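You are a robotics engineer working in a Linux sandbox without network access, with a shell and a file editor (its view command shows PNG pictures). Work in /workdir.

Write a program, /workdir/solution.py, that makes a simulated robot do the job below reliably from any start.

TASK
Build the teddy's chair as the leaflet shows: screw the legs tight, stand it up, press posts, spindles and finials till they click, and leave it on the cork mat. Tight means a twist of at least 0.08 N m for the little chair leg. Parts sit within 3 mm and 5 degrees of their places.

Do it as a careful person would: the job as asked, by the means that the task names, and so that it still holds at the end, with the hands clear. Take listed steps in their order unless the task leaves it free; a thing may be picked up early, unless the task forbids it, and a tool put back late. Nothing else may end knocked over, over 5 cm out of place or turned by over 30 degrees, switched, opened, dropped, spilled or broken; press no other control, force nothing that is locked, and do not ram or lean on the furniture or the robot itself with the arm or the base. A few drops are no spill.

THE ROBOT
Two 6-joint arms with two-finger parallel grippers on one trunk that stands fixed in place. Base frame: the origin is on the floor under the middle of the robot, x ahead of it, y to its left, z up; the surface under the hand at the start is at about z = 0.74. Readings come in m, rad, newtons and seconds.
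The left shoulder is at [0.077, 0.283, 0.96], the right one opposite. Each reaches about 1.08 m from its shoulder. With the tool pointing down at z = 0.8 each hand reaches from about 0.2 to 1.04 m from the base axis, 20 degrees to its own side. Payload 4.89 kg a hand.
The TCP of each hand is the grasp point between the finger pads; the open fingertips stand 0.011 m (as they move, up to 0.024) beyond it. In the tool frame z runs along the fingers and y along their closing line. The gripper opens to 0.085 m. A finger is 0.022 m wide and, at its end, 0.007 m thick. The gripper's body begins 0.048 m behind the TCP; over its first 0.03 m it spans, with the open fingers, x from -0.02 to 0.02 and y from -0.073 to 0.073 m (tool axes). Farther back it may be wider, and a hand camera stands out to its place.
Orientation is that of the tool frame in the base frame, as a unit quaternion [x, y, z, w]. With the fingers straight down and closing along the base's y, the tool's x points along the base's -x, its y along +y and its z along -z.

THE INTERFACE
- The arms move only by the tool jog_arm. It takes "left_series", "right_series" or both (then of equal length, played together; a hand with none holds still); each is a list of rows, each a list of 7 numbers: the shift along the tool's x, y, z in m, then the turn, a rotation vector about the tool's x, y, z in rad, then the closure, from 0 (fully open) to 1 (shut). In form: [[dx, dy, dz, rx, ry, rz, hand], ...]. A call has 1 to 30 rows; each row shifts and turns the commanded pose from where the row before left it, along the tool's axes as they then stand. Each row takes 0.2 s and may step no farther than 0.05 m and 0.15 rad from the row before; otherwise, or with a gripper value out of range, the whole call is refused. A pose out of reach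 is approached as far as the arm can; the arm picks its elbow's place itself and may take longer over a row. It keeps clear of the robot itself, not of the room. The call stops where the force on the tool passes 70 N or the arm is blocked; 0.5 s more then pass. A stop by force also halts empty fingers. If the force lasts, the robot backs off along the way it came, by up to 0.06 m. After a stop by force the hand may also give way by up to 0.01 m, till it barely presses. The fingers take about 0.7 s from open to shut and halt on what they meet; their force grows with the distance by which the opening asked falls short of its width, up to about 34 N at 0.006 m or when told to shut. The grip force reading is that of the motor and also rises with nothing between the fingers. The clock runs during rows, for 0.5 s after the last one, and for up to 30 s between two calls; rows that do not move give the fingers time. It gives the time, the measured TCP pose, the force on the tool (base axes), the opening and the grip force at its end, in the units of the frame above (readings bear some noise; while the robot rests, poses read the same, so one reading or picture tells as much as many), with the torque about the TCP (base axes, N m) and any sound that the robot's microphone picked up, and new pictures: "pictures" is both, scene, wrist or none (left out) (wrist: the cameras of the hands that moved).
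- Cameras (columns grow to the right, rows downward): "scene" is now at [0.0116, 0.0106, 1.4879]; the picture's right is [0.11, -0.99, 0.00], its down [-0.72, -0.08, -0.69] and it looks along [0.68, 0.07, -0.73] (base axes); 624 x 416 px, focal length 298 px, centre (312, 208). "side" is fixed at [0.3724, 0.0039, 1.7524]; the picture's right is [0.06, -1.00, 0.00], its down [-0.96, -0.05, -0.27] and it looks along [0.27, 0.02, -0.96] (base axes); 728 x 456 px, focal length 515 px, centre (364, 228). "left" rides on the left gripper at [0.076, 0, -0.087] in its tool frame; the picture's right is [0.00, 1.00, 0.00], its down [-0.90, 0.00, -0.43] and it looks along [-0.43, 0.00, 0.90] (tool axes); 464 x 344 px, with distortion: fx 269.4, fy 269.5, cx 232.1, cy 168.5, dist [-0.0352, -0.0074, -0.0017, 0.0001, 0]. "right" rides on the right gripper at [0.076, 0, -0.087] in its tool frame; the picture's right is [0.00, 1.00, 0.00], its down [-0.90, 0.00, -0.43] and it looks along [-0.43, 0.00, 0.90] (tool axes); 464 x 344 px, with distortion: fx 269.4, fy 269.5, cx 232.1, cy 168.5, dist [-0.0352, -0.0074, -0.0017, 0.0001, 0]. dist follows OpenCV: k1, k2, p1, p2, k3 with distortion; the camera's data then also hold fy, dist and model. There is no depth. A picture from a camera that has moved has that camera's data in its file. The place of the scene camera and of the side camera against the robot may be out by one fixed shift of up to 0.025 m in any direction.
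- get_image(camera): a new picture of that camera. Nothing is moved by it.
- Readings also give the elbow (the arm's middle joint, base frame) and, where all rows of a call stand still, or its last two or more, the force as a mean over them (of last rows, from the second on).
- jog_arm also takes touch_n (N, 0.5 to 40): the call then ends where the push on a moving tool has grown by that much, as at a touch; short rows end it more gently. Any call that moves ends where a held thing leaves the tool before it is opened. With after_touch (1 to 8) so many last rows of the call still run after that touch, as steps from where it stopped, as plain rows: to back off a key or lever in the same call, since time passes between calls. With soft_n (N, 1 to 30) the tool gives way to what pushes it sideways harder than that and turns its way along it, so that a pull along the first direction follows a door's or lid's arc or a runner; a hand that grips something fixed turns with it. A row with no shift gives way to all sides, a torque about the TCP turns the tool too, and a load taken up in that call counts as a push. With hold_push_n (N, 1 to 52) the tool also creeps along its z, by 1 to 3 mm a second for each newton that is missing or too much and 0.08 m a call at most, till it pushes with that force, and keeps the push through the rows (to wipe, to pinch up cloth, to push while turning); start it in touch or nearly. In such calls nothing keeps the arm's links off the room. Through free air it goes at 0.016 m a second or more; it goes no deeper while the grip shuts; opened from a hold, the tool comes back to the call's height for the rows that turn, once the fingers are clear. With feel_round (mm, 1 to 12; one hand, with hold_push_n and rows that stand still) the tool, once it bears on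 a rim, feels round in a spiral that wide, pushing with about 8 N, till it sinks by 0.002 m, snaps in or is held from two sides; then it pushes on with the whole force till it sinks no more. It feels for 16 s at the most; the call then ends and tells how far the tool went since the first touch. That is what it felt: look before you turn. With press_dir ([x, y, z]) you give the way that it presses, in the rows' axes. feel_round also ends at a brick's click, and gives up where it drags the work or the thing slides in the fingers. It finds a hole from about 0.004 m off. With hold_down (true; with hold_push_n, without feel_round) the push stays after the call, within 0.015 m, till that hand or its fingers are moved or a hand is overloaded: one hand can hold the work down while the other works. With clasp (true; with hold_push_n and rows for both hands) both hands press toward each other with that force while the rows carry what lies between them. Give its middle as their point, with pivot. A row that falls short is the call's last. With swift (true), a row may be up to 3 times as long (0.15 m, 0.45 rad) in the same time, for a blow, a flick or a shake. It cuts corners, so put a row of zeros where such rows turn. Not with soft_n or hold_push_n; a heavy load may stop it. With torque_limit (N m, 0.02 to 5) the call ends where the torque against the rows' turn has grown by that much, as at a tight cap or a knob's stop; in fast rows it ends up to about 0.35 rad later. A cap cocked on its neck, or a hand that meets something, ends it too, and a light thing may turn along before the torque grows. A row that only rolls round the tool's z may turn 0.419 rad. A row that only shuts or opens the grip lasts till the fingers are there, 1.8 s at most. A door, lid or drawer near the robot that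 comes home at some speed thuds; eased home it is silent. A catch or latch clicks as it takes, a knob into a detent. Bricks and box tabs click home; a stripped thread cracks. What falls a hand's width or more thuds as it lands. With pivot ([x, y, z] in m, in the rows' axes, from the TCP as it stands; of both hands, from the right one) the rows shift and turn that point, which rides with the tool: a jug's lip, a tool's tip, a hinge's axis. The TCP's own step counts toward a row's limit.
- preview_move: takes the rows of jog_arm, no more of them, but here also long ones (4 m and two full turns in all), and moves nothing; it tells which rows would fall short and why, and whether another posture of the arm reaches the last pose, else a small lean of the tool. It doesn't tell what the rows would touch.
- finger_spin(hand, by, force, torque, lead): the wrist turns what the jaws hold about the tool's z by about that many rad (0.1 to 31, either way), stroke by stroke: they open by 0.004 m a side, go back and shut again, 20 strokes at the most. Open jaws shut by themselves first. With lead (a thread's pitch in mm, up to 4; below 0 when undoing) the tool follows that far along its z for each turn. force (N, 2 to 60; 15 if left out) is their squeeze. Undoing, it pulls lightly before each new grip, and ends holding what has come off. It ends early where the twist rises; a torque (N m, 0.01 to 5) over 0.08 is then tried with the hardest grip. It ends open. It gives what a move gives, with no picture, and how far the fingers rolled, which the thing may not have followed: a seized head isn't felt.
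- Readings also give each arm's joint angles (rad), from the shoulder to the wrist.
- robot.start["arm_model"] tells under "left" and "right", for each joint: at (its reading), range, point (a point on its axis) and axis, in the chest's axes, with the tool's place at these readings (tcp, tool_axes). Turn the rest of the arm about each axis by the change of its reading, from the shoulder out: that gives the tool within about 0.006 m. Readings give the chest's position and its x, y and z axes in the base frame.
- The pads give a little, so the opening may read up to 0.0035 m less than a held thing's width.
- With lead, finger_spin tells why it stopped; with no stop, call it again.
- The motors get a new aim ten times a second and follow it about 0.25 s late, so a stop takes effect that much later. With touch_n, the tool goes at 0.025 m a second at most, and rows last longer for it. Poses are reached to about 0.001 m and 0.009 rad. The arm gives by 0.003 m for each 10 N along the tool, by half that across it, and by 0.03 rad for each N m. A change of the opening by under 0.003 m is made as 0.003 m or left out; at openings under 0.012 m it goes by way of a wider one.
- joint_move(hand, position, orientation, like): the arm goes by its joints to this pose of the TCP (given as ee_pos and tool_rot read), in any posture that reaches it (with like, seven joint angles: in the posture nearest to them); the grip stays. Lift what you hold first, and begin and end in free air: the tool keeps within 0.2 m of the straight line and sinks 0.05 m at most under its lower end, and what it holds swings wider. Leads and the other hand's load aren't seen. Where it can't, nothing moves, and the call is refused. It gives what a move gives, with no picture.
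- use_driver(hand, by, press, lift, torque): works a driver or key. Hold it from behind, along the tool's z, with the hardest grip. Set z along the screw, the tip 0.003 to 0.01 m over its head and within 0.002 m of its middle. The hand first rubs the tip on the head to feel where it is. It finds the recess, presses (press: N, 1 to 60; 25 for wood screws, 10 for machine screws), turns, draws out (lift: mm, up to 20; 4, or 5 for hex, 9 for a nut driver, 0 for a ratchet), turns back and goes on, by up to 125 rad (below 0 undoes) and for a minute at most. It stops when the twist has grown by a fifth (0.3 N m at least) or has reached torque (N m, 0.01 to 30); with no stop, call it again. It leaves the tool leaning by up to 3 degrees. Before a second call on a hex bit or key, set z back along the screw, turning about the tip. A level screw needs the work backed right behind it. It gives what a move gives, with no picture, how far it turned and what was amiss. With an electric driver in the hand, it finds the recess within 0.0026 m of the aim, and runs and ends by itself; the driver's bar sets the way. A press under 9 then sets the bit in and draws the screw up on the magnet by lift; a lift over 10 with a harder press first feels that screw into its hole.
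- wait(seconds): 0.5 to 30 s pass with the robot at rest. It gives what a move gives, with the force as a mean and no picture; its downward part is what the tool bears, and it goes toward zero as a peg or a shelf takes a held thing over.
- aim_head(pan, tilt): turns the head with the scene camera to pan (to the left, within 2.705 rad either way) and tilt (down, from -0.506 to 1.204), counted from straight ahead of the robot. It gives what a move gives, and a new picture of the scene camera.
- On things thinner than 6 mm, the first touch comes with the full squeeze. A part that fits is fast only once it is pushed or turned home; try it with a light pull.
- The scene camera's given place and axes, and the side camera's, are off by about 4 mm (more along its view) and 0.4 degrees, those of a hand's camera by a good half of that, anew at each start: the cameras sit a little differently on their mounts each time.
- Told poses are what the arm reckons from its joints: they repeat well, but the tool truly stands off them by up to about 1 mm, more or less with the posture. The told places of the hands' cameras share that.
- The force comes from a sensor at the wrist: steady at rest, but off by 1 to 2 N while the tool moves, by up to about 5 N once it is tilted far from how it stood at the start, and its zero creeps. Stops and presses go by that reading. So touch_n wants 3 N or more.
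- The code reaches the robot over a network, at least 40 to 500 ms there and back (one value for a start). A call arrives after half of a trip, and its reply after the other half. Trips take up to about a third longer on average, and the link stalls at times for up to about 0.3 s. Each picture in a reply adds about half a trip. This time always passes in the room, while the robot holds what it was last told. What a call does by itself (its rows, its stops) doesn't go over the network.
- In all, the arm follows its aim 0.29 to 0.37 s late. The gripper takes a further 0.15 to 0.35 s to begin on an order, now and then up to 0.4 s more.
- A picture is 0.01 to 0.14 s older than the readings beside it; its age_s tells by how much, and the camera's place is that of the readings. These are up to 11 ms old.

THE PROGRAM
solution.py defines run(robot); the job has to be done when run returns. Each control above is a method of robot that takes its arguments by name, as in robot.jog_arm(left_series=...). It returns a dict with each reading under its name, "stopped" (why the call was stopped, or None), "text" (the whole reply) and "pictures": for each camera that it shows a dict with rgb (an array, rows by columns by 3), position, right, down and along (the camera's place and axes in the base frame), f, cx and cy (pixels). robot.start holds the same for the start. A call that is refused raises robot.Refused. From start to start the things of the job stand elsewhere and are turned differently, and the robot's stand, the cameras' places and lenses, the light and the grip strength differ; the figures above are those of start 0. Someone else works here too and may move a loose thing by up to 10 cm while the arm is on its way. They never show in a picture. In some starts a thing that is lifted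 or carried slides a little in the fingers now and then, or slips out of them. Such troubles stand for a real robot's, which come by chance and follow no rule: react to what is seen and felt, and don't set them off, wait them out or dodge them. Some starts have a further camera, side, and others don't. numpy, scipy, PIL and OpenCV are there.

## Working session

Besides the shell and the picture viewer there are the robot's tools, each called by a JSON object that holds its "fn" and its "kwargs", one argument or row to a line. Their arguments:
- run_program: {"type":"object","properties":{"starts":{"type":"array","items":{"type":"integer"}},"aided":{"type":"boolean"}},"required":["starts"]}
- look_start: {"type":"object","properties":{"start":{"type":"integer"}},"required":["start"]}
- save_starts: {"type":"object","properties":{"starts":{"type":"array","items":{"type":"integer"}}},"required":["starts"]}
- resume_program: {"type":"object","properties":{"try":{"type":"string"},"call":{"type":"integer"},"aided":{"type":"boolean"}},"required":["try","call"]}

Start 0 reads:
time_s: 0.0
left_ee_pos: [0.6768, 0.3597, 1.0193]
left_tool_rot: [0.0, 1.0, 0.0, 0.0]
left_force: [0.0, 0.0, 0.0]
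left_ft_torque: [0.0, 0.0, 0.0]
left_gripper_width: 0.0851
left_grip_force: 0.0
left_joint angles: [-0.12, 0.304, 0.0, 1.536, 1.84, 1.571, -0.12]
left_elbow: [0.1868, 0.4281, 1.366]
right_ee_pos: [0.6718, -0.2779, 1.0796]
right_tool_rot: [0.0, 1.0, 0.0, 0.0]
right_force: [0.0, 0.0, 0.0]
right_ft_torque: [0.0, 0.0, 0.0]
right_gripper_width: 0.0851
right_grip_force: 0.0
right_joint angles: [0.014, 0.297, 0.0, 1.388, 1.684, 1.571, 0.014]
right_elbow: [0.1841, -0.4109, 1.366]
chest position: [0.0, -0.0002, 0.96]
chest axes: [[1.0, -0.0004, 0.0], [0.0004, 1.0, 0.0], [0.0, 0.0, 1.0]]
head pan, tilt: [0.108, 0.812]
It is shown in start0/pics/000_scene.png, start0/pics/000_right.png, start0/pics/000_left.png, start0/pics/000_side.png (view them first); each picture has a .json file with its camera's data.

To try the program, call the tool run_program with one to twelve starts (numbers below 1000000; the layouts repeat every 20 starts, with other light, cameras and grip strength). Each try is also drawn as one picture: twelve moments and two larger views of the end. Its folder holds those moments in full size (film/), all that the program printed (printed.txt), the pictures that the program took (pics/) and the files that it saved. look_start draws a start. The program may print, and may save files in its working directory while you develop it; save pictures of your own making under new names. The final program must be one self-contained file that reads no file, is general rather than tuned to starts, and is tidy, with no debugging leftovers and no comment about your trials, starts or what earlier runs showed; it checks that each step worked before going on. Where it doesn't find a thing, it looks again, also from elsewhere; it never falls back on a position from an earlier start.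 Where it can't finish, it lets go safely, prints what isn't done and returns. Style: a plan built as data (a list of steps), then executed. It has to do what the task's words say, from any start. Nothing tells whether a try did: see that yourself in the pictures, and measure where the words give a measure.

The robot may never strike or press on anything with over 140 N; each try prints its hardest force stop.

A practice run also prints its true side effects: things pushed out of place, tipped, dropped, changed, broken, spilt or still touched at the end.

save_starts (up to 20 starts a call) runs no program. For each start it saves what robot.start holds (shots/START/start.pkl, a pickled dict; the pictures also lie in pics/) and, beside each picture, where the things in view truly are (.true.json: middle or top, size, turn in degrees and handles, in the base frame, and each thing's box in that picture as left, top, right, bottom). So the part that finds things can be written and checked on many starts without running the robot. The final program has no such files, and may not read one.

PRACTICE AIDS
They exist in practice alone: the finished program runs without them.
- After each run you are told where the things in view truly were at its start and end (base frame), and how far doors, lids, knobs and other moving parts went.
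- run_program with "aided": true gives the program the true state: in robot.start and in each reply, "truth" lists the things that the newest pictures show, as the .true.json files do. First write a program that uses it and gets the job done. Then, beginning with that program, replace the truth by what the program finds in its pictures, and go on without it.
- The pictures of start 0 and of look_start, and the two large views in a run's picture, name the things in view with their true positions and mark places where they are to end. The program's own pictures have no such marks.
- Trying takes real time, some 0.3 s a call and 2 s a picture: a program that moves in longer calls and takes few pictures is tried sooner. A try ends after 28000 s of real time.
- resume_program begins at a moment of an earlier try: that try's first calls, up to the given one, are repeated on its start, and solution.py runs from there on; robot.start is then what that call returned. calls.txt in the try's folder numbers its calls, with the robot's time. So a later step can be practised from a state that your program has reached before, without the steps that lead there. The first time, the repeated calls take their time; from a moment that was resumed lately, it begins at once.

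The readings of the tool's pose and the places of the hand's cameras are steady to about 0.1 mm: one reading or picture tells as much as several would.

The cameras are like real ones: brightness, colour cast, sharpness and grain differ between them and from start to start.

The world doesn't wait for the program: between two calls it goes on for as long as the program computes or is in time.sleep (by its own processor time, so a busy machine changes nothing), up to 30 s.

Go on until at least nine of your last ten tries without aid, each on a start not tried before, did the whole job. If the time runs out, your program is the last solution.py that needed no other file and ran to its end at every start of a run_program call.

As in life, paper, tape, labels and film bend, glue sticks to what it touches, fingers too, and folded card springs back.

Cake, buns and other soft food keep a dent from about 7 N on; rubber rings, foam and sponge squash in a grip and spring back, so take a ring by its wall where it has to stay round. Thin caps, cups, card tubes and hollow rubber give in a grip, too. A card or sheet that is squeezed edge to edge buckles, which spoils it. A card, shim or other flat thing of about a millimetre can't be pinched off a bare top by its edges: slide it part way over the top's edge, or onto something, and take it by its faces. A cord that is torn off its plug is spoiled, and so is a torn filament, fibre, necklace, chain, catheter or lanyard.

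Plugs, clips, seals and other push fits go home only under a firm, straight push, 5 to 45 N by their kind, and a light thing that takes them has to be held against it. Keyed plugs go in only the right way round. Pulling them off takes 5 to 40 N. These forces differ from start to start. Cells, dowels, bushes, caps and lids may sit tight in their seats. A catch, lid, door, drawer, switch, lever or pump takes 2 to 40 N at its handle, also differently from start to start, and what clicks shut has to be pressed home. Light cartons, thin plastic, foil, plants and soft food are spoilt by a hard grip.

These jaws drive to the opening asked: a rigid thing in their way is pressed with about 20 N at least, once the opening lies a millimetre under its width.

```bash
cd /workdir; ls -laR . | head -50; nproc; python3 --version; for f in start0/pics/*.json; do echo $f; cat $f; echo; done
```

```text
.:
total 16
drwxr-xr-x  4 agent agent 4096 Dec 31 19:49 .
drwxr-xr-x 22 root  root  4096 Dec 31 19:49 ..
drwxr-xr-x  2 agent agent 4096 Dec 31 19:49 pics
drwxr-xr-x  3 agent agent 4096 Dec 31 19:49 start0

./pics:
total 8
drwxr-xr-x 2 agent agent 4096 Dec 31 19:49 .
drwxr-xr-x 4 agent agent 4096 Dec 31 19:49 ..

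./start0:
total 12
drwxr-xr-x 3 agent agent 4096 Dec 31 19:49 .
drwxr-xr-x 4 agent agent 4096 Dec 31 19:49 ..
drwxr-xr-x 2 agent agent 4096 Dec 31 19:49 pics

./start0/pics:
total 1236
drwxr-xr-x 2 agent agent   4096 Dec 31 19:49 .
drwxr-xr-x 3 agent agent   4096 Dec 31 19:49 ..
-rw-r--r-- 1 agent agent    273 Jan  1  1970 000_left.json
-rw-r--r-- 1 agent agent 192536 Jan  1  1970 000_left.png
-rw-r--r-- 1 agent agent    277 Jan  1  1970 000_right.json
-rw-r--r-- 1 agent agent 201688 Jan  1  1970 000_right.png
-rw-r--r-- 1 agent agent    198 Jan  1  1970 000_scene.json
-rw-r--r-- 1 agent agent 404304 Jan  1  1970 000_scene.png
-rw-r--r-- 1 agent agent    196 Jan  1  1970 000_side.json
-rw-r--r-- 1 agent agent 430166 Jan  1  1970 000_side.png
2
Python 3.13.15
start0/pics/000_left.json
{"position": [0.6004, 0.3589, 1.1056], "right": [0.0002, 1.0, -0.0005], "down": [0.9025, 0.0, 0.4308], "along": [0.4308, -0.0006, -0.9025], "f": 269.4, "cx": 232.1, "cy": 168.5, "fy": 269.5, "dist": [-0.0352, -0.0074, -0.0017, 0.0001, 0], "model": "radial", "age_s": 0.023}
start0/pics/000_right.json
{"position": [0.596, -0.2767, 1.1678], "right": [0.0007, 1.0, -0.0004], "down": [0.9025, -0.0005, 0.4306], "along": [0.4306, -0.0007, -0.9025], "f": 269.4, "cx": 232.1, "cy": 168.5, "fy": 269.5, "dist": [-0.0352, -0.0074, -0.0017, 0.0001, 0], "model": "radial", "age_s": 0.052}
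start0/pics/000_scene.json
{"position": [0.0116, 0.0106, 1.4879], "right": [0.1079, -0.9942, 0.0], "down": [-0.7212, -0.0782, -0.6883], "along": [0.6843, 0.0742, -0.7254], "f": 297.6, "cx": 312.0, "cy": 208.0, "age_s": 0.027}
start0/pics/000_side.json
{"position": [0.3724, 0.0039, 1.7524], "right": [0.057, -0.9984, 0.0], "down": [-0.9621, -0.0549, -0.267], "along": [0.2666, 0.0152, -0.9637], "f": 514.7, "cx": 364.0, "cy": 228.0, "age_s": 0.107}
```

View /workdir/start0/pics/000_scene.png

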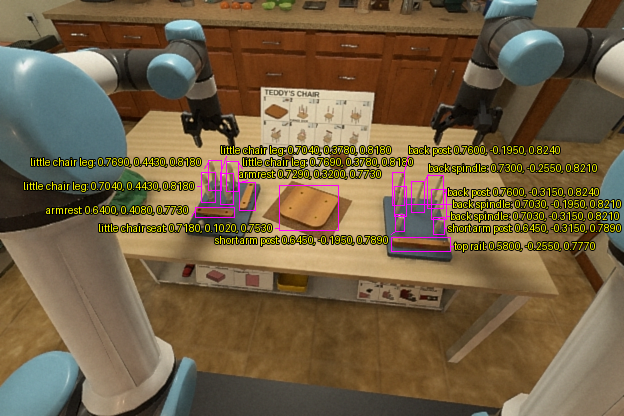

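View /workdir/start0/pics/000_side.png

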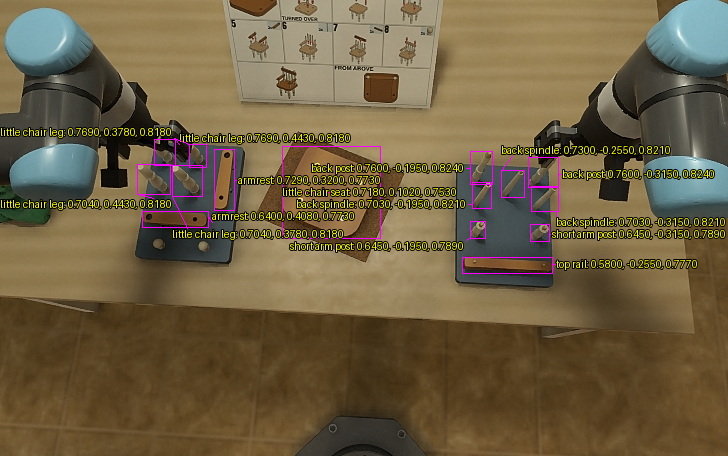

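View /workdir/start0/pics/000_left.png

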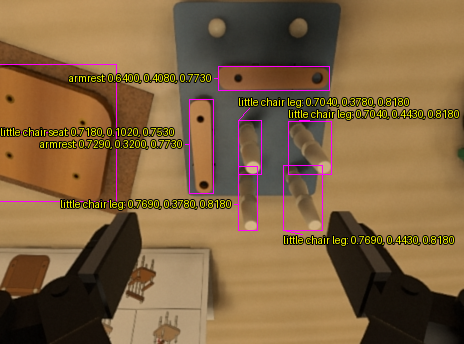

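View /workdir/start0/pics/000_right.png

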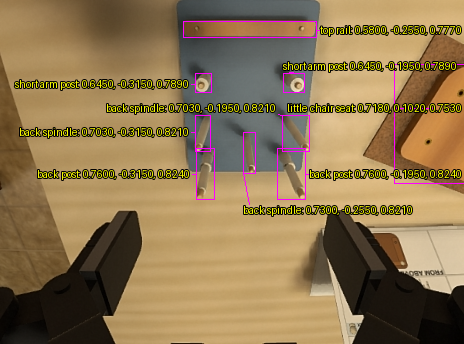

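{"fn": "save_starts", "kwargs": {
  "starts": [0,1,2,3,4,5,6,7,8,9,10,11,12,13,14,15,16,17,18,19]
}}

```text
shots/0: start.pkl, pics/000_scene.true.json, pics/000_right.true.json, pics/000_left.true.json, pics/000_side.true.json
shots/1: start.pkl, pics/000_scene.true.json, pics/000_right.true.json, pics/000_left.true.json, pics/000_side.true.json
shots/2: start.pkl, pics/000_scene.true.json, pics/000_right.true.json, pics/000_left.true.json, pics/000_side.true.json
shots/3: start.pkl, pics/000_scene.true.json, pics/000_right.true.json, pics/000_left.true.json, pics/000_side.true.json
shots/4: start.pkl, pics/000_scene.true.json, pics/000_right.true.json, pics/000_left.true.json, pics/000_side.true.json
shots/5: start.pkl, pics/000_scene.true.json, pics/000_right.true.json, pics/000_left.true.json, pics/000_side.true.json
shots/6: start.pkl, pics/000_scene.true.json, pics/000_right.true.json, pics/000_left.true.json, pics/000_side.true.json
shots/7: start.pkl, pics/000_scene.true.json, pics/000_right.true.json, pics/000_left.true.json, pics/000_side.true.json
shots/8: start.pkl, pics/000_scene.true.json, pics/000_right.true.json, pics/000_left.true.json, pics/000_side.true.json
shots/9: start.pkl, pics/000_scene.true.json, pics/000_right.true.json, pics/000_left.true.json, pics/000_side.true.json
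shots/10: start.pkl, pics/000_scene.true.json, pics/000_right.true.json, pics/000_left.true.json, pics/000_side.true.json
shots/11: start.pkl, pics/000_scene.true.json, pics/000_right.true.json, pics/000_left.true.json, pics/000_side.true.json
shots/12: start.pkl, pics/000_scene.true.json, pics/000_right.true.json, pics/000_left.true.json, pics/000_side.true.json
shots/13: start.pkl, pics/000_scene.true.json, pics/000_right.true.json, pics/000_left.true.json, pics/000_side.true.json
shots/14: start.pkl, pics/000_scene.true.json, pics/000_right.true.json, pics/000_left.true.json, pics/000_side.true.json
shots/15: start.pkl, pics/000_scene.true.json, pics/000_right.true.json, pics/000_left.true.json, pics/000_side.true.json
shots/16: start.pkl, pics/000_scene.true.json, pics/000_right.true.json, pics/000_left.true.json, pics/000_side.true.json
shots/17: start.pkl, pics/000_scene.true.json, pics/000_right.true.json, pics/000_left.true.json, pics/000_side.true.json
shots/18: start.pkl, pics/000_scene.true.json, pics/000_right.true.json, pics/000_left.true.json, pics/000_side.true.json
shots/19: start.pkl, pics/000_scene.true.json, pics/000_right.true.json, pics/000_left.true.json, pics/000_side.true.json
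```

```bash
cd /workdir; ls -la . shots/0 shots/0/pics; cat shots/0/pics/000_side.true.json; echo; python3 -c "
import pickle
s=pickle.load(open('shots/0/start.pkl','rb'))
for k,v in s.items():
    if k=='pictures':
        for c,p in v.items(): print(c,{a:(b if a!='rgb' else b.shape) for a,b in p.items()})
    else: print(k,':',v)
"
```

```text
.:
total 20
drwxr-xr-x  5 agent agent 4096 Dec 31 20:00 .
drwxr-xr-x 22 root  root  4096 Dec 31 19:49 ..
drwxr-xr-x  2 agent agent 4096 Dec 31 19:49 pics
drwxr-xr-x 22 agent agent 4096 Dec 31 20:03 shots
drwxr-xr-x  3 agent agent 4096 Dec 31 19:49 start0

shots/0:
total 2688
drwxr-xr-x  3 agent agent    4096 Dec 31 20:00 .
drwxr-xr-x 22 agent agent    4096 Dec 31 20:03 ..
drwxr-xr-x  2 agent agent    4096 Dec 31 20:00 pics
-rw-r--r--  1 agent agent 2737676 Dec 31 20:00 start.pkl

shots/0/pics:
total 1224
drwxr-xr-x 2 agent agent   4096 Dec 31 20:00 .
drwxr-xr-x 3 agent agent   4096 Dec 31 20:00 ..
-rw-r--r-- 1 agent agent    273 Jan  1  1970 000_left.json
-rw-r--r-- 1 agent agent 187616 Jan  1  1970 000_left.png
-rw-r--r-- 1 agent agent   2494 Jan  1  1970 000_left.true.json
-rw-r--r-- 1 agent agent    277 Jan  1  1970 000_right.json
-rw-r--r-- 1 agent agent 191893 Jan  1  1970 000_right.png
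-rw-r--r-- 1 agent agent   2549 Jan  1  1970 000_right.true.json
-rw-r--r-- 1 agent agent    198 Jan  1  1970 000_scene.json
-rw-r--r-- 1 agent agent 400070 Jan  1  1970 000_scene.png
-rw-r--r-- 1 agent agent   2730 Jan  1  1970 000_scene.true.json
-rw-r--r-- 1 agent agent    196 Jan  1  1970 000_side.json
-rw-r--r-- 1 agent agent 427007 Jan  1  1970 000_side.png
-rw-r--r-- 1 agent agent   2730 Jan  1  1970 000_side.true.json
{"time_s": 0.0, "things": [{"name": "cork mat", "top": [0.718, 0.102, 0.744], "size": [0.246, 0.206], "yaw": -110.0}, {"name": "little chair seat", "centre": [0.718, 0.102, 0.753], "size": [0.17, 0.16, 0.018], "yaw": 70.0, "tilt": 180, "foot_top_z": [0.744, 0.762], "box": [282, 146, 380, 238]}, {"name": "armrest", "centre": [0.729, 0.32, 0.773], "size": [0.027, 0.13, 0.01], "yaw": -90.0, "tilt": 0, "foot_top_z": [0.768, 0.778], "box": [214, 149, 234, 210]}, {"name": "armrest", "centre": [0.64, 0.408, 0.773], "size": [0.027, 0.13, 0.01], "yaw": 0.0, "tilt": 0, "foot_top_z": [0.768, 0.778], "box": [142, 211, 208, 227]}, {"name": "top rail", "centre": [0.58, -0.255, 0.777], "size": [0.168, 0.018, 0.034], "yaw": -90.0, "tilt": 0, "foot_top_z": [0.76, 0.794], "box": [462, 257, 552, 273]}, {"name": "little chair leg", "centre": [0.769, 0.443, 0.818], "size": [0.021, 0.021, 0.134], "yaw": -90.0, "tilt": 180, "foot_top_z": [0.751, 0.885], "box": [154, 139, 175, 165]}, {"name": "little chair leg", "centre": [0.769, 0.378, 0.818], "size": [0.021, 0.021, 0.134], "yaw": -90.0, "tilt": 180, "foot_top_z": [0.751, 0.885], "box": [189, 144, 206, 167]}, {"name": "little chair leg", "centre": [0.704, 0.443, 0.818], "size": [0.021, 0.021, 0.134], "yaw": -90.0, "tilt": 180, "foot_top_z": [0.751, 0.885], "box": [137, 164, 170, 194]}, {"name": "little chair leg", "centre":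 [0.704, 0.378, 0.818], "size": [0.021, 0.021, 0.134], "yaw": -90.0, "tilt": 180, "foot_top_z": [0.751, 0.885], "box": [172, 165, 202, 196]}, {"name": "back post", "centre": [0.76, -0.195, 0.824], "size": [0.016, 0.016, 0.151], "yaw": -90.0, "tilt": 0, "foot_top_z": [0.748, 0.899], "box": [470, 151, 492, 184]}, {"name": "back post", "centre": [0.76, -0.315, 0.824], "size": [0.016, 0.016, 0.151], "yaw": -90.0, "tilt": 0, "foot_top_z": [0.748, 0.899], "box": [528, 157, 558, 187]}, {"name": "short arm post", "centre": [0.645, -0.195, 0.789], "size": [0.016, 0.016, 0.082], "yaw": -90.0, "tilt": 0, "foot_top_z": [0.748, 0.83], "box": [470, 221, 485, 238]}, {"name": "short arm post", "centre": [0.645, -0.315, 0.789], "size": [0.016, 0.016, 0.082], "yaw": -90.0, "tilt": 0, "foot_top_z": [0.748, 0.83], "box": [530, 224, 549, 241]}, {"name": "back spindle", "centre": [0.703, -0.195, 0.821], "size": [0.012, 0.012, 0.143], "yaw": -90.0, "tilt": 0, "foot_top_z": [0.75, 0.893], "box": [472, 182, 491, 208]}, {"name": "back spindle", "centre": [0.73, -0.255, 0.821], "size": [0.012, 0.012, 0.143], "yaw": -90.0, "tilt": 0, "foot_top_z": [0.75, 0.893], "box": [501, 170, 524, 197]}, {"name": "back spindle", "centre": [0.703, -0.315, 0.821], "size": [0.012, 0.012, 0.143], "yaw": -90.0, "tilt": 0, "foot_top_z": [0.75, 0.893], "box": [531, 186, 558, 211]}]}
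stopped : None
text : time_s: 0.0
left_ee_pos: [0.6768, 0.3597, 1.0193]
left_tool_rot: [0.0, 1.0, 0.0, 0.0]
left_force: [0.0, 0.0, 0.0]
left_ft_torque: [0.0, 0.0, 0.0]
left_gripper_width: 0.0851
left_grip_force: 0.0
left_joint angles: [-0.12, 0.304, 0.0, 1.536, 1.84, 1.571, -0.12]
left_elbow: [0.1868, 0.4281, 1.366]
right_ee_pos: [0.6718, -0.2779, 1.0796]
right_tool_rot: [0.0, 1.0, 0.0, 0.0]
right_force: [0.0, 0.0, 0.0]
right_ft_torque: [0.0, 0.0, 0.0]
right_gripper_width: 0.0851
right_grip_force: 0.0
right_joint angles: [0.014, 0.297, 0.0, 1.388, 1.684, 1.571, 0.014]
right_elbow: [0.1841, -0.4109, 1.366]
chest position: [0.0, -0.0002, 0.96]
chest axes: [[1.0, -0.0004, 0.0], [0.0004, 1.0, 0.0], [0.0, 0.0, 1.0]]
head pan, tilt: [0.108, 0.812]
time_s : 0.0
left_ee_pos : [0.6768, 0.3597, 1.0193]
left_tool_rot : [0.0, 1.0, 0.0, 0.0]
left_force : [0.0, 0.0, 0.0]
left_ft_torque : [0.0, 0.0, 0.0]
left_gripper_width : 0.0851
left_grip_force : 0.0
left_joint angles : [-0.12, 0.304, 0.0, 1.536, 1.84, 1.571, -0.12]
left_elbow : [0.1868, 0.4281, 1.366]
right_ee_pos : [0.6718, -0.2779, 1.0796]
right_tool_rot : [0.0, 1.0, 0.0, 0.0]
right_force : [0.0, 0.0, 0.0]
right_ft_torque : [0.0, 0.0, 0.0]
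right_gripper_width : 0.0851
right_grip_force : 0.0
right_joint angles : [0.014, 0.297, 0.0, 1.388, 1.684, 1.571, 0.014]
right_elbow : [0.1841, -0.4109, 1.366]
chest position : [0.0, -0.0002, 0.96]
chest axes : [[1.0, -0.0004, 0.0], [0.0004, 1.0, 0.0], [0.0, 0.0, 1.0]]
head pan, tilt : [0.108, 0.812]
scene {'position': array([0.0116, 0.0106, 1.4879]), 'right': array([ 0.1079, -0.9942,  0.    ]), 'down': array([-0.7212, -0.0782, -0.6883]), 'along': array([ 0.6843,  0.0742, -0.7254]), 'f': 297.6, 'cx': 312.0, 'cy': 208.0, 'age_s': 0.027, 'rgb': (416, 624, 3)}
right {'position': array([ 0.596 , -0.2767,  1.1678]), 'right': array([ 7.e-04,  1.e+00, -4.e-04]), 'down': array([ 9.025e-01, -5.000e-04,  4.306e-01]), 'along': array([ 4.306e-01, -7.000e-04, -9.025e-01]), 'f': 269.4, 'cx': 232.1, 'cy': 168.5, 'fy': 269.5, 'dist': array([-0.0352, -0.0074, -0.0017,  0.0001,  0.    ]), 'model': 'radial', 'age_s': 0.052, 'rgb': (344, 464, 3)}
left {'position': array([0.6004, 0.3589, 1.1056]), 'right': array([ 2.e-04,  1.e+00, -5.e-04]), 'down': array([0.9025, 0.    , 0.4308]), 'along': array([ 4.308e-01, -6.000e-04, -9.025e-01]), 'f': 269.4, 'cx': 232.1, 'cy': 168.5, 'fy': 269.5, 'dist': array([-0.0352, -0.0074, -0.0017,  0.0001,  0.    ]), 'model': 'radial', 'age_s': 0.023, 'rgb': (344, 464, 3)}
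side {'position': array([0.3724, 0.0039, 1.7524]), 'right': array([ 0.057 , -0.9984,  0.    ]), 'down': array([-0.9621, -0.0549, -0.267 ]), 'along': array([ 0.2666,  0.0152, -0.9637]), 'f': 514.7, 'cx': 364.0, 'cy': 228.0, 'age_s': 0.107, 'rgb': (456, 728, 3)}
arm_model : {'left': {'at': [-0.12095, 0.30351, 0.0, 1.53659, 1.84045, 1.5708, -0.1213], 'range': [[-2.96706, 2.96706], [-1.65806, 1.95477], [0.0, 0.0], [0.03491, 2.86234], [-1.15192, 4.76475], [-2.96706, 2.96706], [-3.05433, 3.05433]], 'point': [[0.06, 0.42, 0.0], [0.0767, 0.283, 0.0], [0.0767, 0.283, 0.0], [0.187, 0.4284, 0.4056], [0.5621, 0.474, 0.3012], [0.5774, 0.3479, 0.3012], [0.6767, 0.36, 0.2013]], 'axis': [[0.0, 0.0, -1.0], [-0.1207, 0.9927, 0.0], [0.0, 0.0, 0.0], [-0.1207, 0.9927, 0.0], [0.1207, -0.9927, 0.0], [0.9927, 0.1207, 0.0002], [-0.0002, -0.0001, 1.0]], 'slides': [False, False, False, False, False, False, False], 'tcp': [0.6767, 0.36, 0.0592], 'tool_axes': [[-1.0, 0.0002, -0.0002], [0.0002, 1.0, 0.0001], [0.0002, 0.0001, -1.0]]}, 'right': {'at': [0.01379, 0.2974, 0.0, 1.38771, 1.68494, 1.57097, 0.01414], 'range': [[-2.96706, 2.96706], [-1.65806, 1.95477], [0.0, 0.0], [0.03491, 2.86234], [-1.15192, 4.76475], [-2.96706, 2.96706], [-3.05433, 3.05433]], 'point': [[0.06, -0.42, 0.0], [0.0581, -0.282, 0.0], [0.0581, -0.282, 0.0], [0.1844, -0.4113, 0.4063], [0.5738, -0.4059, 0.3617], [0.5721, -0.279, 0.3617], [0.6721, -0.2776, 0.2616]], 'axis': [[0.0, 0.0, 1.0], [-0.0137, 0.9999, 0.0], [0.0, 0.0, 0.0], [-0.0137, 0.9999, 0.0], [0.0137, -0.9999, 0.0], [-0.9999, -0.0137, 0.0001], [-0.0001, -0.0001, -1.0]], 'slides': [False, False, False, False, False, False, False], 'tcp': [0.6721, -0.2776, 0.1196], 'tool_axes': [[-1.0, 0.0004, 0.0001], [0.0004, 1.0, -0.0001], [-0.0001, -0.0001, -1.0]]}}
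```

```bash
cd /workdir; python3 - <<'E'
import pickle, json, glob
for s in range(20):
    st=pickle.load(open(f'shots/{s}/start.pkl','rb'))
    T={}
    for f in sorted(glob.glob(f'shots/{s}/pics/*.true.json')):
        for t in json.load(open(f))['things']:
            T[(t['name'],tuple(t.get('centre',t.get('top'))))]=t
    print('==',s,list(st['pictures']),st['left_ee_pos'],st['right_ee_pos'],st['chest position'],st['head pan, tilt'])
    if s<4:
      for k,t in T.items(): print('   ',k,t['size'],t['yaw'],t.get('tilt'))
    else:
      print('   ',[(k[0],k[1],t['yaw']) for k,t in T.items() if k[0] in('cork mat','little chair seat','top rail','armrest')], set(k[0] for k in T)-{'cork mat','little chair seat','top rail','armrest','little chair leg','back post','short arm post','back spindle'})
E
```

```text
== 0 ['scene', 'right', 'left', 'side'] [0.6768, 0.3597, 1.0193] [0.6718, -0.2779, 1.0796] [0.0, -0.0002, 0.96] [0.108, 0.812]
    ('cork mat', (0.718, 0.102, 0.744)) [0.246, 0.206] -110.0 None
    ('little chair seat', (0.718, 0.102, 0.753)) [0.17, 0.16, 0.018] 70.0 180
    ('armrest', (0.729, 0.32, 0.773)) [0.027, 0.13, 0.01] -90.0 0
    ('armrest', (0.64, 0.408, 0.773)) [0.027, 0.13, 0.01] 0.0 0
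    ('top rail', (0.58, -0.255, 0.777)) [0.168, 0.018, 0.034] -90.0 0
    ('little chair leg', (0.769, 0.443, 0.818)) [0.021, 0.021, 0.134] -90.0 180
    ('little chair leg', (0.769, 0.378, 0.818)) [0.021, 0.021, 0.134] -90.0 180
    ('little chair leg', (0.704, 0.443, 0.818)) [0.021, 0.021, 0.134] -90.0 180
    ('little chair leg', (0.704, 0.378, 0.818)) [0.021, 0.021, 0.134] -90.0 180
    ('back post', (0.76, -0.195, 0.824)) [0.016, 0.016, 0.151] -90.0 0
    ('back post', (0.76, -0.315, 0.824)) [0.016, 0.016, 0.151] -90.0 0
    ('short arm post', (0.645, -0.195, 0.789)) [0.016, 0.016, 0.082] -90.0 0
    ('short arm post', (0.645, -0.315, 0.789)) [0.016, 0.016, 0.082] -90.0 0
    ('back spindle', (0.703, -0.195, 0.821)) [0.012, 0.012, 0.143] -90.0 0
    ('back spindle', (0.73, -0.255, 0.821)) [0.012, 0.012, 0.143] -90.0 0
    ('back spindle', (0.703, -0.315, 0.821)) [0.012, 0.012, 0.143] -90.0 0
== 1 ['scene', 'right', 'left', 'side'] [0.6176, 0.16, 1.0238] [0.6272, -0.3875, 1.0758] [-0.0001, 0.0001, 0.96] [-0.072, 0.796]
    ('cork mat', (0.69, -0.131, 0.744)) [0.246, 0.206] -79.0 None
    ('little chair seat', (0.69, -0.131, 0.753)) [0.17, 0.16, 0.018] 101.0 180
    ('armrest', (0.765, 0.148, 0.773)) [0.027, 0.13, 0.01] -95.0 0
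    ('armrest', (0.683, 0.244, 0.773)) [0.027, 0.13, 0.01] -5.0 0
    ('top rail', (0.63, -0.455, 0.777)) [0.168, 0.018, 0.034] -90.0 0
    ('little chair leg', (0.816, 0.268, 0.818)) [0.021, 0.021, 0.134] -95.0 180
    ('little chair leg', (0.81, 0.203, 0.818)) [0.021, 0.021, 0.134] -95.0 180
    ('little chair leg', (0.751, 0.273, 0.818)) [0.021, 0.021, 0.134] -95.0 180
    ('little chair leg', (0.745, 0.209, 0.818)) [0.021, 0.021, 0.134] -95.0 180
    ('back post', (0.81, -0.395, 0.824)) [0.016, 0.016, 0.151] -90.0 0
    ('back post', (0.81, -0.515, 0.824)) [0.016, 0.016, 0.151] -90.0 0
    ('short arm post', (0.695, -0.395, 0.789)) [0.016, 0.016, 0.082] -90.0 0
    ('short arm post', (0.695, -0.515, 0.789)) [0.016, 0.016, 0.082] -90.0 0
    ('back spindle', (0.753, -0.395, 0.821)) [0.012, 0.012, 0.143] -90.0 0
    ('back spindle', (0.78, -0.455, 0.821)) [0.012, 0.012, 0.143] -90.0 0
    ('back spindle', (0.753, -0.515, 0.821)) [0.012, 0.012, 0.143] -90.0 0
== 2 ['scene', 'right', 'left', 'side'] [0.556, 0.0684, 1.0198] [0.5351, -0.3691, 1.0372] [-0.0001, -0.0002, 0.9602] [-0.218, 0.654]
    ('cork mat', (0.692, -0.154, 0.744)) [0.246, 0.206] -91.0 None
    ('little chair seat', (0.692, -0.154, 0.753)) [0.17, 0.16, 0.018] 89.0 180
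    ('armrest', (0.692, 0.119, 0.773)) [0.027, 0.13, 0.01] -92.0 0
    ('armrest', (0.605, 0.211, 0.773)) [0.027, 0.13, 0.01] -2.0 0
    ('top rail', (0.58, -0.455, 0.777)) [0.168, 0.018, 0.034] -90.0 0
    ('little chair leg', (0.736, 0.241, 0.818)) [0.021, 0.021, 0.134] -92.0 180
    ('little chair leg', (0.734, 0.176, 0.818)) [0.021, 0.021, 0.134] -92.0 180
    ('little chair leg', (0.671, 0.243, 0.818)) [0.021, 0.021, 0.134] -92.0 180
    ('little chair leg', (0.669, 0.178, 0.818)) [0.021, 0.021, 0.134] -92.0 180
    ('back post', (0.76, -0.395, 0.824)) [0.016, 0.016, 0.151] -90.0 0
    ('back post', (0.76, -0.515, 0.824)) [0.016, 0.016, 0.151] -90.0 0
    ('short arm post', (0.645, -0.395, 0.789)) [0.016, 0.016, 0.082] -90.0 0
    ('short arm post', (0.645, -0.515, 0.789)) [0.016, 0.016, 0.082] -90.0 0
    ('back spindle', (0.703, -0.395, 0.821)) [0.012, 0.012, 0.143] -90.0 0
    ('back spindle', (0.73, -0.455, 0.821)) [0.012, 0.012, 0.143] -90.0 0
    ('back spindle', (0.703, -0.515, 0.821)) [0.012, 0.012, 0.143] -90.0 0
== 3 ['scene', 'right', 'left', 'side'] [0.679, 0.2844, 1.0613] [0.5196, -0.3047, 1.0449] [0.0001, 0.0001, 0.9599] [0.058, 0.81]
    ('cork mat', (0.656, 0.019, 0.744)) [0.246, 0.206] -77.0 None
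    ('little chair seat', (0.656, 0.019, 0.753)) [0.17, 0.16, 0.018] 103.0 180
    ('armrest', (0.759, 0.291, 0.773)) [0.027, 0.13, 0.01] -64.0 0
    ('armrest', (0.64, 0.33, 0.773)) [0.027, 0.13, 0.01] 26.0 0
    ('top rail', (0.58, -0.305, 0.777)) [0.168, 0.018, 0.034] -90.0 0
    ('little chair leg', (0.741, 0.419, 0.818)) [0.021, 0.021, 0.134] -64.0 180
    ('little chair leg', (0.769, 0.36, 0.818)) [0.021, 0.021, 0.134] -64.0 180
    ('little chair leg', (0.682, 0.39, 0.818)) [0.021, 0.021, 0.134] -64.0 180
    ('little chair leg', (0.711, 0.332, 0.818)) [0.021, 0.021, 0.134] -64.0 180
    ('back post', (0.76, -0.245, 0.824)) [0.016, 0.016, 0.151] -90.0 0
    ('back post', (0.76, -0.365, 0.824)) [0.016, 0.016, 0.151] -90.0 0
    ('short arm post', (0.645, -0.245, 0.789)) [0.016, 0.016, 0.082] -90.0 0
    ('short arm post', (0.645, -0.365, 0.789)) [0.016, 0.016, 0.082] -90.0 0
    ('back spindle', (0.703, -0.245, 0.821)) [0.012, 0.012, 0.143] -90.0 0
    ('back spindle', (0.73, -0.305, 0.821)) [0.012, 0.012, 0.143] -90.0 0
    ('back spindle', (0.703, -0.365, 0.821)) [0.012, 0.012, 0.143] -90.0 0
== 4 ['scene', 'right', 'left', 'side'] [0.6558, 0.1754, 1.01] [0.3531, -0.6604, 1.0548] [-0.0, -0.0001, 0.9599] [-0.141, 0.792]
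    [('cork mat', (0.757, -0.058, 0.744), -112.0), ('little chair seat', (0.757, -0.058, 0.753), 68.0), ('armrest', (0.759, 0.193, 0.773), -85.0), ('armrest', (0.661, 0.272, 0.773), 5.0), ('top rail', (0.63, -0.405, 0.777), -90.0)] set()
== 5 ['scene', 'right', 'left', 'side'] [0.6371, 0.2601, 0.984] [0.6813, -0.3859, 1.0238] [0.0001, -0.0, 0.9602] [0.056, 0.763]
    [('cork mat', (0.766, 0.034, 0.744), -111.0), ('little chair seat', (0.766, 0.034, 0.753), 69.0), ('armrest', (0.769, 0.294, 0.773), -74.0), ('armrest', (0.659, 0.354, 0.773), 16.0), ('top rail', (0.63, -0.305, 0.777), -90.0)] set()
== 6 ['scene', 'right', 'left', 'side'] [0.6778, 0.1883, 0.9847] [0.6377, -0.3496, 1.0125] [0.0, 0.0002, 0.9601] [-0.094, 0.813]
    [('cork mat', (0.664, -0.036, 0.744), -106.0), ('little chair seat', (0.664, -0.036, 0.753), 74.0), ('armrest', (0.739, 0.224, 0.773), -92.0), ('armrest', (0.653, 0.316, 0.773), -2.0), ('top rail', (0.58, -0.355, 0.777), -90.0)] set()
== 7 ['scene', 'right', 'left', 'side'] [0.6391, 0.2385, 0.9796] [0.6745, -0.3166, 1.0017] [0.0001, -0.0, 0.9601] [-0.021, 0.75]
    [('cork mat', (0.76, -0.009, 0.744), -109.0), ('little chair seat', (0.76, -0.009, 0.753), 71.0), ('armrest', (0.802, 0.271, 0.773), -94.0), ('armrest', (0.718, 0.365, 0.773), -4.0), ('top rail', (0.68, -0.305, 0.777), -90.0)] set()
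== 8 ['scene', 'right', 'left', 'side'] [0.5447, 0.1295, 1.0856] [0.6326, -0.3877, 1.0035] [-0.0, 0.0002, 0.96] [-0.077, 0.771]
    [('cork mat', (0.744, -0.089, 0.744), -73.0), ('little chair seat', (0.744, -0.089, 0.753), 107.0), ('armrest', (0.778, 0.192, 0.773), -98.0), ('armrest', (0.7, 0.292, 0.773), -8.0), ('top rail', (0.63, -0.405, 0.777), -90.0)] set()
== 9 ['scene', 'right', 'left', 'side'] [0.5524, 0.0927, 1.0578] [0.619, -0.3244, 1.0763] [0.0001, -0.0, 0.9599] [-0.159, 0.759]
    [('cork mat', (0.708, -0.089, 0.744), -76.0), ('little chair seat', (0.708, -0.089, 0.753), 104.0), ('armrest', (0.801, 0.18, 0.773), -78.0), ('armrest', (0.695, 0.247, 0.773), 12.0), ('top rail', (0.63, -0.405, 0.777), -90.0)] set()
== 10 ['scene', 'right', 'left', 'side'] [0.5445, 0.1326, 1.0157] [0.5921, -0.3941, 1.0857] [0.0001, 0.0, 0.9599] [0.01, 0.737]
    [('cork mat', (0.743, -0.044, 0.744), -90.0), ('little chair seat', (0.743, -0.044, 0.753), 90.0), ('armrest', (0.825, 0.232, 0.773), -83.0), ('armrest', (0.724, 0.308, 0.773), 7.0), ('top rail', (0.68, -0.355, 0.777), -90.0)] set()
== 11 ['scene', 'right', 'left', 'side'] [0.6445, 0.3179, 0.9975] [0.3948, -0.6226, 0.9922] [0.0001, -0.0001, 0.9601] [0.016, 0.805]
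    [('cork mat', (0.66, -0.006, 0.744), -111.0), ('little chair seat', (0.66, -0.006, 0.753), 69.0), ('armrest', (0.751, 0.299, 0.773), -80.0), ('armrest', (0.647, 0.37, 0.773), 10.0), ('top rail', (0.58, -0.305, 0.777), -90.0)] set()
== 12 ['scene', 'right', 'left', 'side'] [0.6073, 0.2912, 1.0604] [0.6188, -0.3329, 0.9952] [-0.0001, 0.0, 0.9599] [0.045, 0.806]
    [('cork mat', (0.644, 0.027, 0.744), -107.0), ('little chair seat', (0.644, 0.027, 0.753), 73.0), ('armrest', (0.754, 0.288, 0.773), -69.0), ('armrest', (0.639, 0.339, 0.773), 21.0), ('top rail', (0.58, -0.305, 0.777), -90.0)] set()
== 13 ['scene', 'right', 'left', 'side'] [0.6962, 0.2613, 0.9815] [0.5619, -0.2095, 1.0653] [-0.0, 0.0001, 0.9599] [0.016, 0.756]
    [('cork mat', (0.759, 0.011, 0.744), -71.0), ('little chair seat', (0.759, 0.011, 0.753), 109.0), ('armrest', (0.792, 0.262, 0.773), -102.0), ('armrest', (0.722, 0.367, 0.773), -12.0), ('top rail', (0.63, -0.355, 0.777), -90.0)] set()
== 14 ['scene', 'right', 'left', 'side'] [0.5866, 0.13, 1.0627] [0.5493, -0.2458, 1.083] [0.0001, -0.0, 0.9598] [-0.099, 0.803]
    [('cork mat', (0.642, -0.026, 0.744), -75.0), ('little chair seat', (0.642, -0.026, 0.753), 105.0), ('armrest', (0.747, 0.238, 0.773), -72.0), ('armrest', (0.634, 0.293, 0.773), 18.0), ('top rail', (0.58, -0.355, 0.777), -90.0)] set()
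== 15 ['scene', 'right', 'left', 'side'] [0.6262, 0.1765, 0.993] [0.5928, -0.3417, 1.0039] [-0.0, -0.0001, 0.96] [0.042, 0.833]
    [('cork mat', (0.655, -0.01, 0.744), -69.0), ('little chair seat', (0.655, -0.01, 0.753), 111.0), ('armrest', (0.69, 0.224, 0.773), -99.0), ('armrest', (0.615, 0.325, 0.773), -9.0), ('top rail', (0.58, -0.355, 0.777), -90.0)] set()
== 16 ['scene', 'right', 'left', 'side'] [0.6217, 0.2069, 1.023] [0.5244, -0.3745, 1.0782] [-0.0002, -0.0, 0.9601] [-0.084, 0.658]
    [('cork mat', (0.663, -0.054, 0.744), -104.0), ('little chair seat', (0.663, -0.054, 0.753), 76.0), ('armrest', (0.728, 0.207, 0.773), -100.0), ('armrest', (0.655, 0.31, 0.773), -10.0), ('top rail', (0.58, -0.405, 0.777), -90.0)] set()
== 17 ['scene', 'right', 'left', 'side'] [0.625, 0.1616, 0.9945] [0.6106, -0.3256, 1.0481] [0.0002, -0.0002, 0.96] [-0.133, 0.812]
    [('cork mat', (0.656, -0.078, 0.744), -74.0), ('little chair seat', (0.656, -0.078, 0.753), 106.0), ('armrest', (0.733, 0.177, 0.773), -98.0), ('armrest', (0.657, 0.277, 0.773), -8.0), ('top rail', (0.58, -0.405, 0.777), -90.0)] set()
== 18 ['scene', 'right', 'left', 'side'] [0.6069, 0.1264, 1.0725] [0.5258, -0.2882, 0.9868] [0.0, 0.0001, 0.9601] [-0.119, 0.754]
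    [('cork mat', (0.766, -0.062, 0.744), -115.0), ('little chair seat', (0.766, -0.062, 0.753), 65.0), ('armrest', (0.748, 0.217, 0.773), -120.0), ('armrest', (0.715, 0.339, 0.773), -30.0), ('top rail', (0.63, -0.405, 0.777), -90.0)] set()
== 19 ['scene', 'right', 'left', 'side'] [0.7007, 0.3602, 1.0492] [0.6399, -0.2764, 1.0831] [0.0001, 0.0002, 0.9601] [0.079, 0.778]
    [('cork mat', (0.739, 0.045, 0.744), -66.0), ('little chair seat', (0.739, 0.045, 0.753), 114.0), ('armrest', (0.746, 0.311, 0.773), -99.0), ('armrest', (0.67, 0.412, 0.773), -9.0), ('top rail', (0.63, -0.305, 0.777), -90.0)] set()
```

```bash
cd /workdir; mkdir -p tmp; python3 - <<'E'
import cv2, numpy as np
ims=[cv2.imread(f'shots/{s}/pics/000_scene.png') for s in range(20)]
print(set(i.shape for i in ims))
ims=[cv2.resize(i,(624,416)) for i in ims]
cv2.imwrite('tmp/a.png',np.vstack([np.hstack(ims[r*3:r*3+3]) for r in range(3)]))
cv2.imwrite('tmp/b.png',np.vstack([np.hstack(ims[9+r*3:9+r*3+3]) for r in range(3)]))
E
```

```text
{(416, 624, 3)}
```

View /workdir/tmp/a.png

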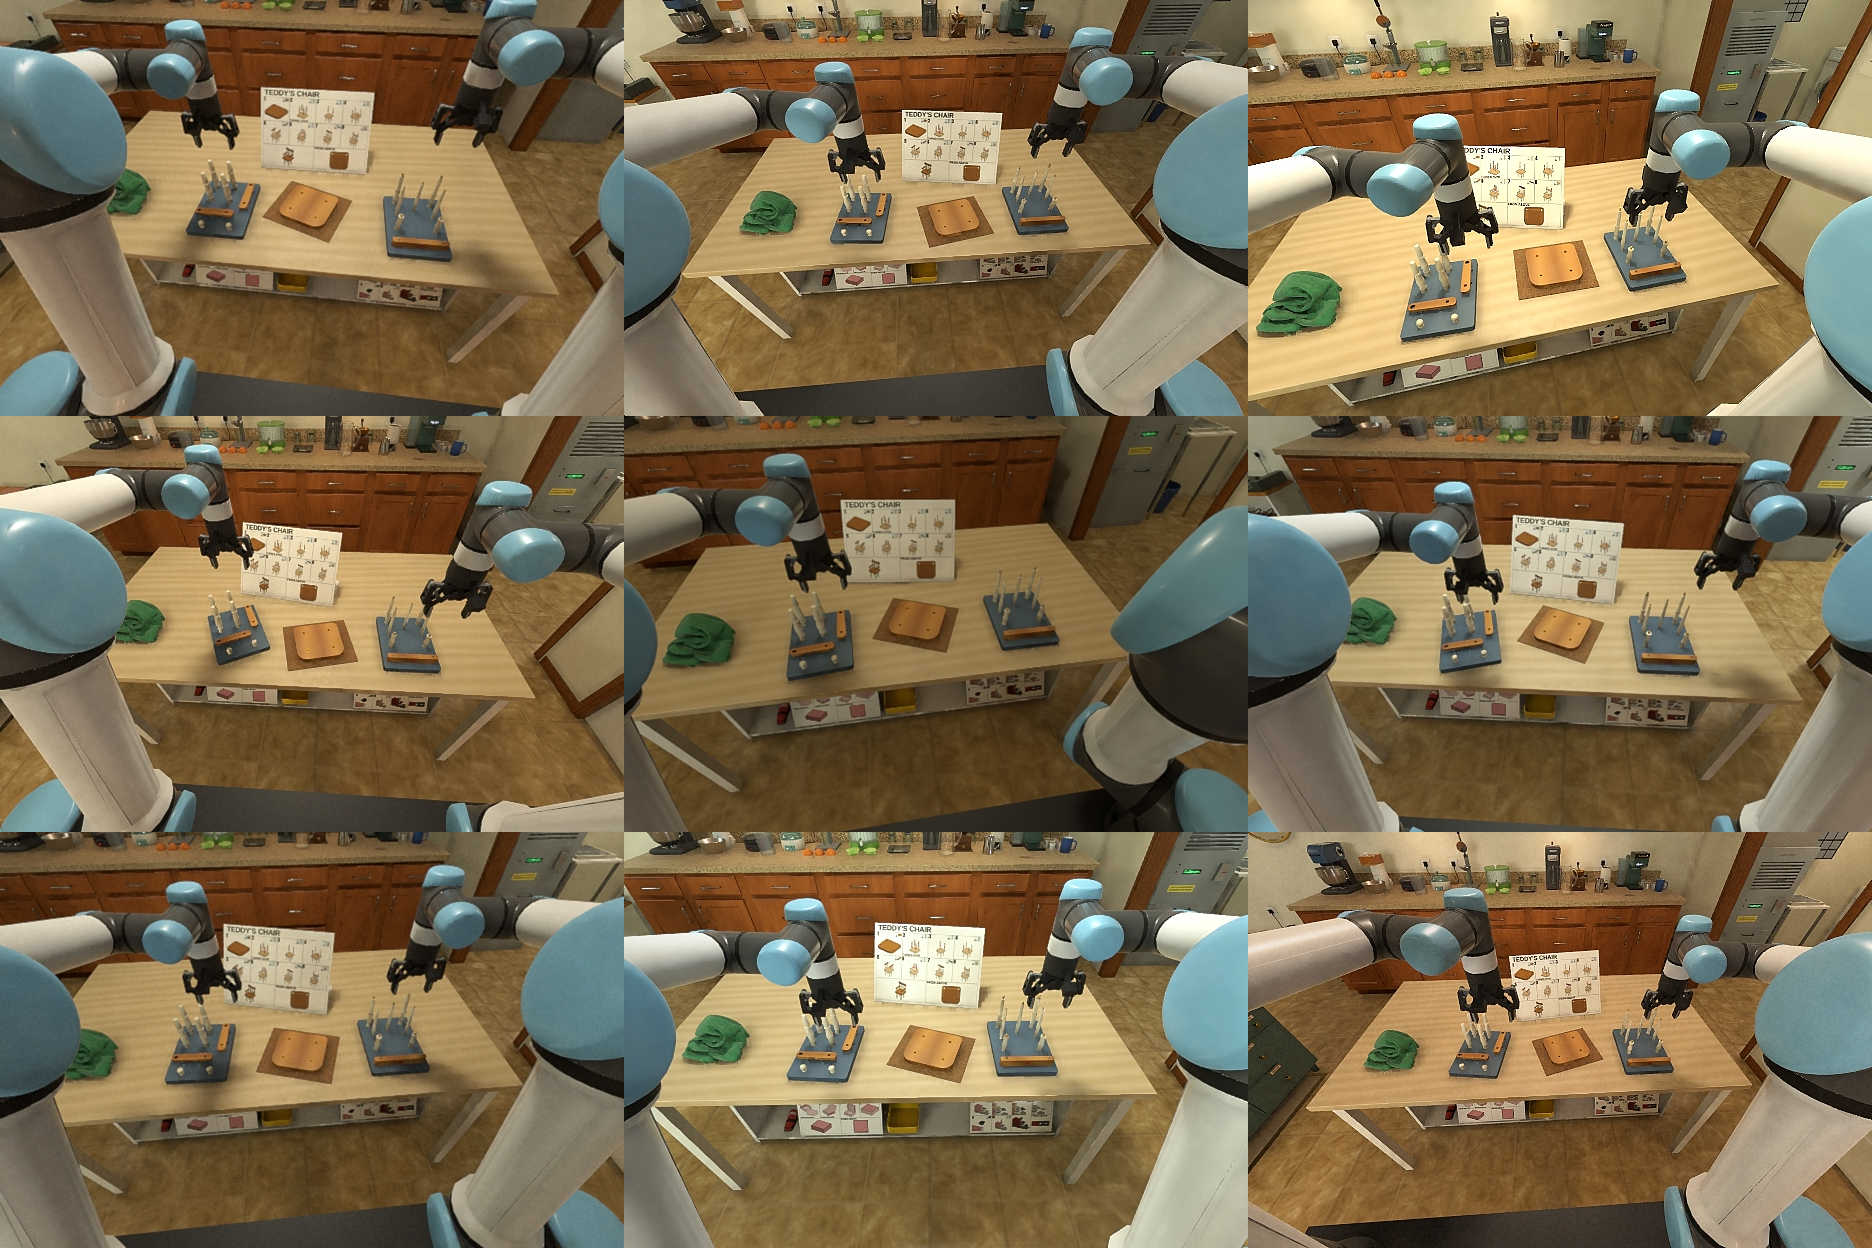

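```bash
cd /workdir; mkdir -p dev; cat > dev/lib0.py <<'E'
import numpy as np, cv2, pickle
from scipy.spatial.transform import Rotation as Rot
np.set_printoptions(precision=4, suppress=True, linewidth=200)
DOWN=np.array([[-1.,0,0],[0,1,0],[0,0,-1]])
def Rz(a): return Rot.from_euler('z',a,degrees=True).as_matrix()
def Ry(a): return Rot.from_euler('y',a,degrees=True).as_matrix()
def Rx(a): return Rot.from_euler('x',a,degrees=True).as_matrix()
CAM=np.array([0.076,0,-0.087])
class Bot:
    def __init__(s,robot):
        s.r=robot; s.last=robot.start; s.grip={h:1-robot.start[h+'_gripper_width']/0.085 if robot.start[h+'_grip_force']<5 else 1.0 for h in('left','right')}
        for h in s.grip: s.grip[h]=float(np.clip(s.grip[h],0,1))
        s.n=0
    def pose(s,h):
        return np.array(s.last[h+'_ee_pos']),Rot.from_quat(s.last[h+'_tool_rot']).as_matrix()
    def rows(s,p0,R0,p1,R1,g,step=0.045,turn=0.14):
        rv=Rot.from_matrix(R0.T@R1).as_rotvec()
        n=int(max(1,np.ceil(np.linalg.norm(p1-p0)/step),np.ceil(np.linalg.norm(rv)/turn)))
        out=[];R=R0
        for i in range(n):
            out.append([*map(float,R.T@(p1-p0)/n),*map(float,rv/n),float(g)])
            R=R@Rot.from_rotvec(rv/n).as_matrix()
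        return out
    def jog(s,h,rows,**kw):
        for i in range(0,len(rows),30):
            s.last=s.r.jog_arm(**{h+'_series':rows[i:i+30]},**kw)
            if s.last['stopped']: print('STOP',h,s.last['stopped']); break
        s.grip[h]=rows[-1][6]
        return s.last
    def go(s,h,p,R=None,g=None,step=0.045,turn=0.14,still=0,**kw):
        p0,R0=s.pose(h)
        if R is None: R=R0
        if g is None: g=s.grip[h]
        rows=s.rows(p0,R0,np.array(p,float),R,g,step,turn)+[[0.]*6+[g]]*still
        r=s.jog(h,rows,**kw)
        p1,R1=s.pose(h)
        print(h,'go',np.array(p),'err',(p1-p)*1000,'rot',np.round(np.degrees(Rot.from_matrix(R.T@R1).magnitude()),2),'F',r[h+'_force'],'w',r[h+'_gripper_width'],'t',r['time_s'])
        return r
    def hand(s,h,g): return s.jog(h,[[0.]*6+[float(g)]])
    def pic(s,cam,name=None):
        r=s.r.get_image(camera=cam); p=r['pictures'][cam]
        if name: pickle.dump(p,open(name+'.pkl','wb'))
        return p
    def extra(s):
        keys=('time_s','left_','right_','chest','head')
        print('   TEXT:',' | '.join(l for l in s.last['text'].split('\n') if not l.startswith(keys)))
E
cat > dev/e1.py <<'E'
def run(robot):
    b=Bot(robot)
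    print([t['name'] for t in robot.start.get('truth',[])] if isinstance(robot.start.get('truth'),list) else robot.start.get('truth'))
    R=Ry(-30.5)@DOWN
    n=np.array([-0.83,0,0.56]); up=np.array([0.56,0,0.83]); c=np.array([1.0,0.1,0.865])
    b.go('left',[0.75,0.3,1.1],R)
    print(b.last['text'])
    for d,u,y in[(0.33,0.04,0),(0.16,0.09,0.13),(0.16,0.09,0),(0.16,0.09,-0.13),(0.16,0.01,-0.13),(0.16,0.01,0),(0.16,0.01,0.13),(0.16,-0.06,0.1),(0.16,-0.06,-0.1)]:
        cam=c+n*d+up*u+np.array([0,y,0])
        b.go('left',cam-R@CAM,R,still=2)
        b.pic('left')
    b.go('left',[0.75,0.3,1.1],R)
E
cat dev/lib0.py dev/e1.py > solution.py
```

```text
(no output)
```

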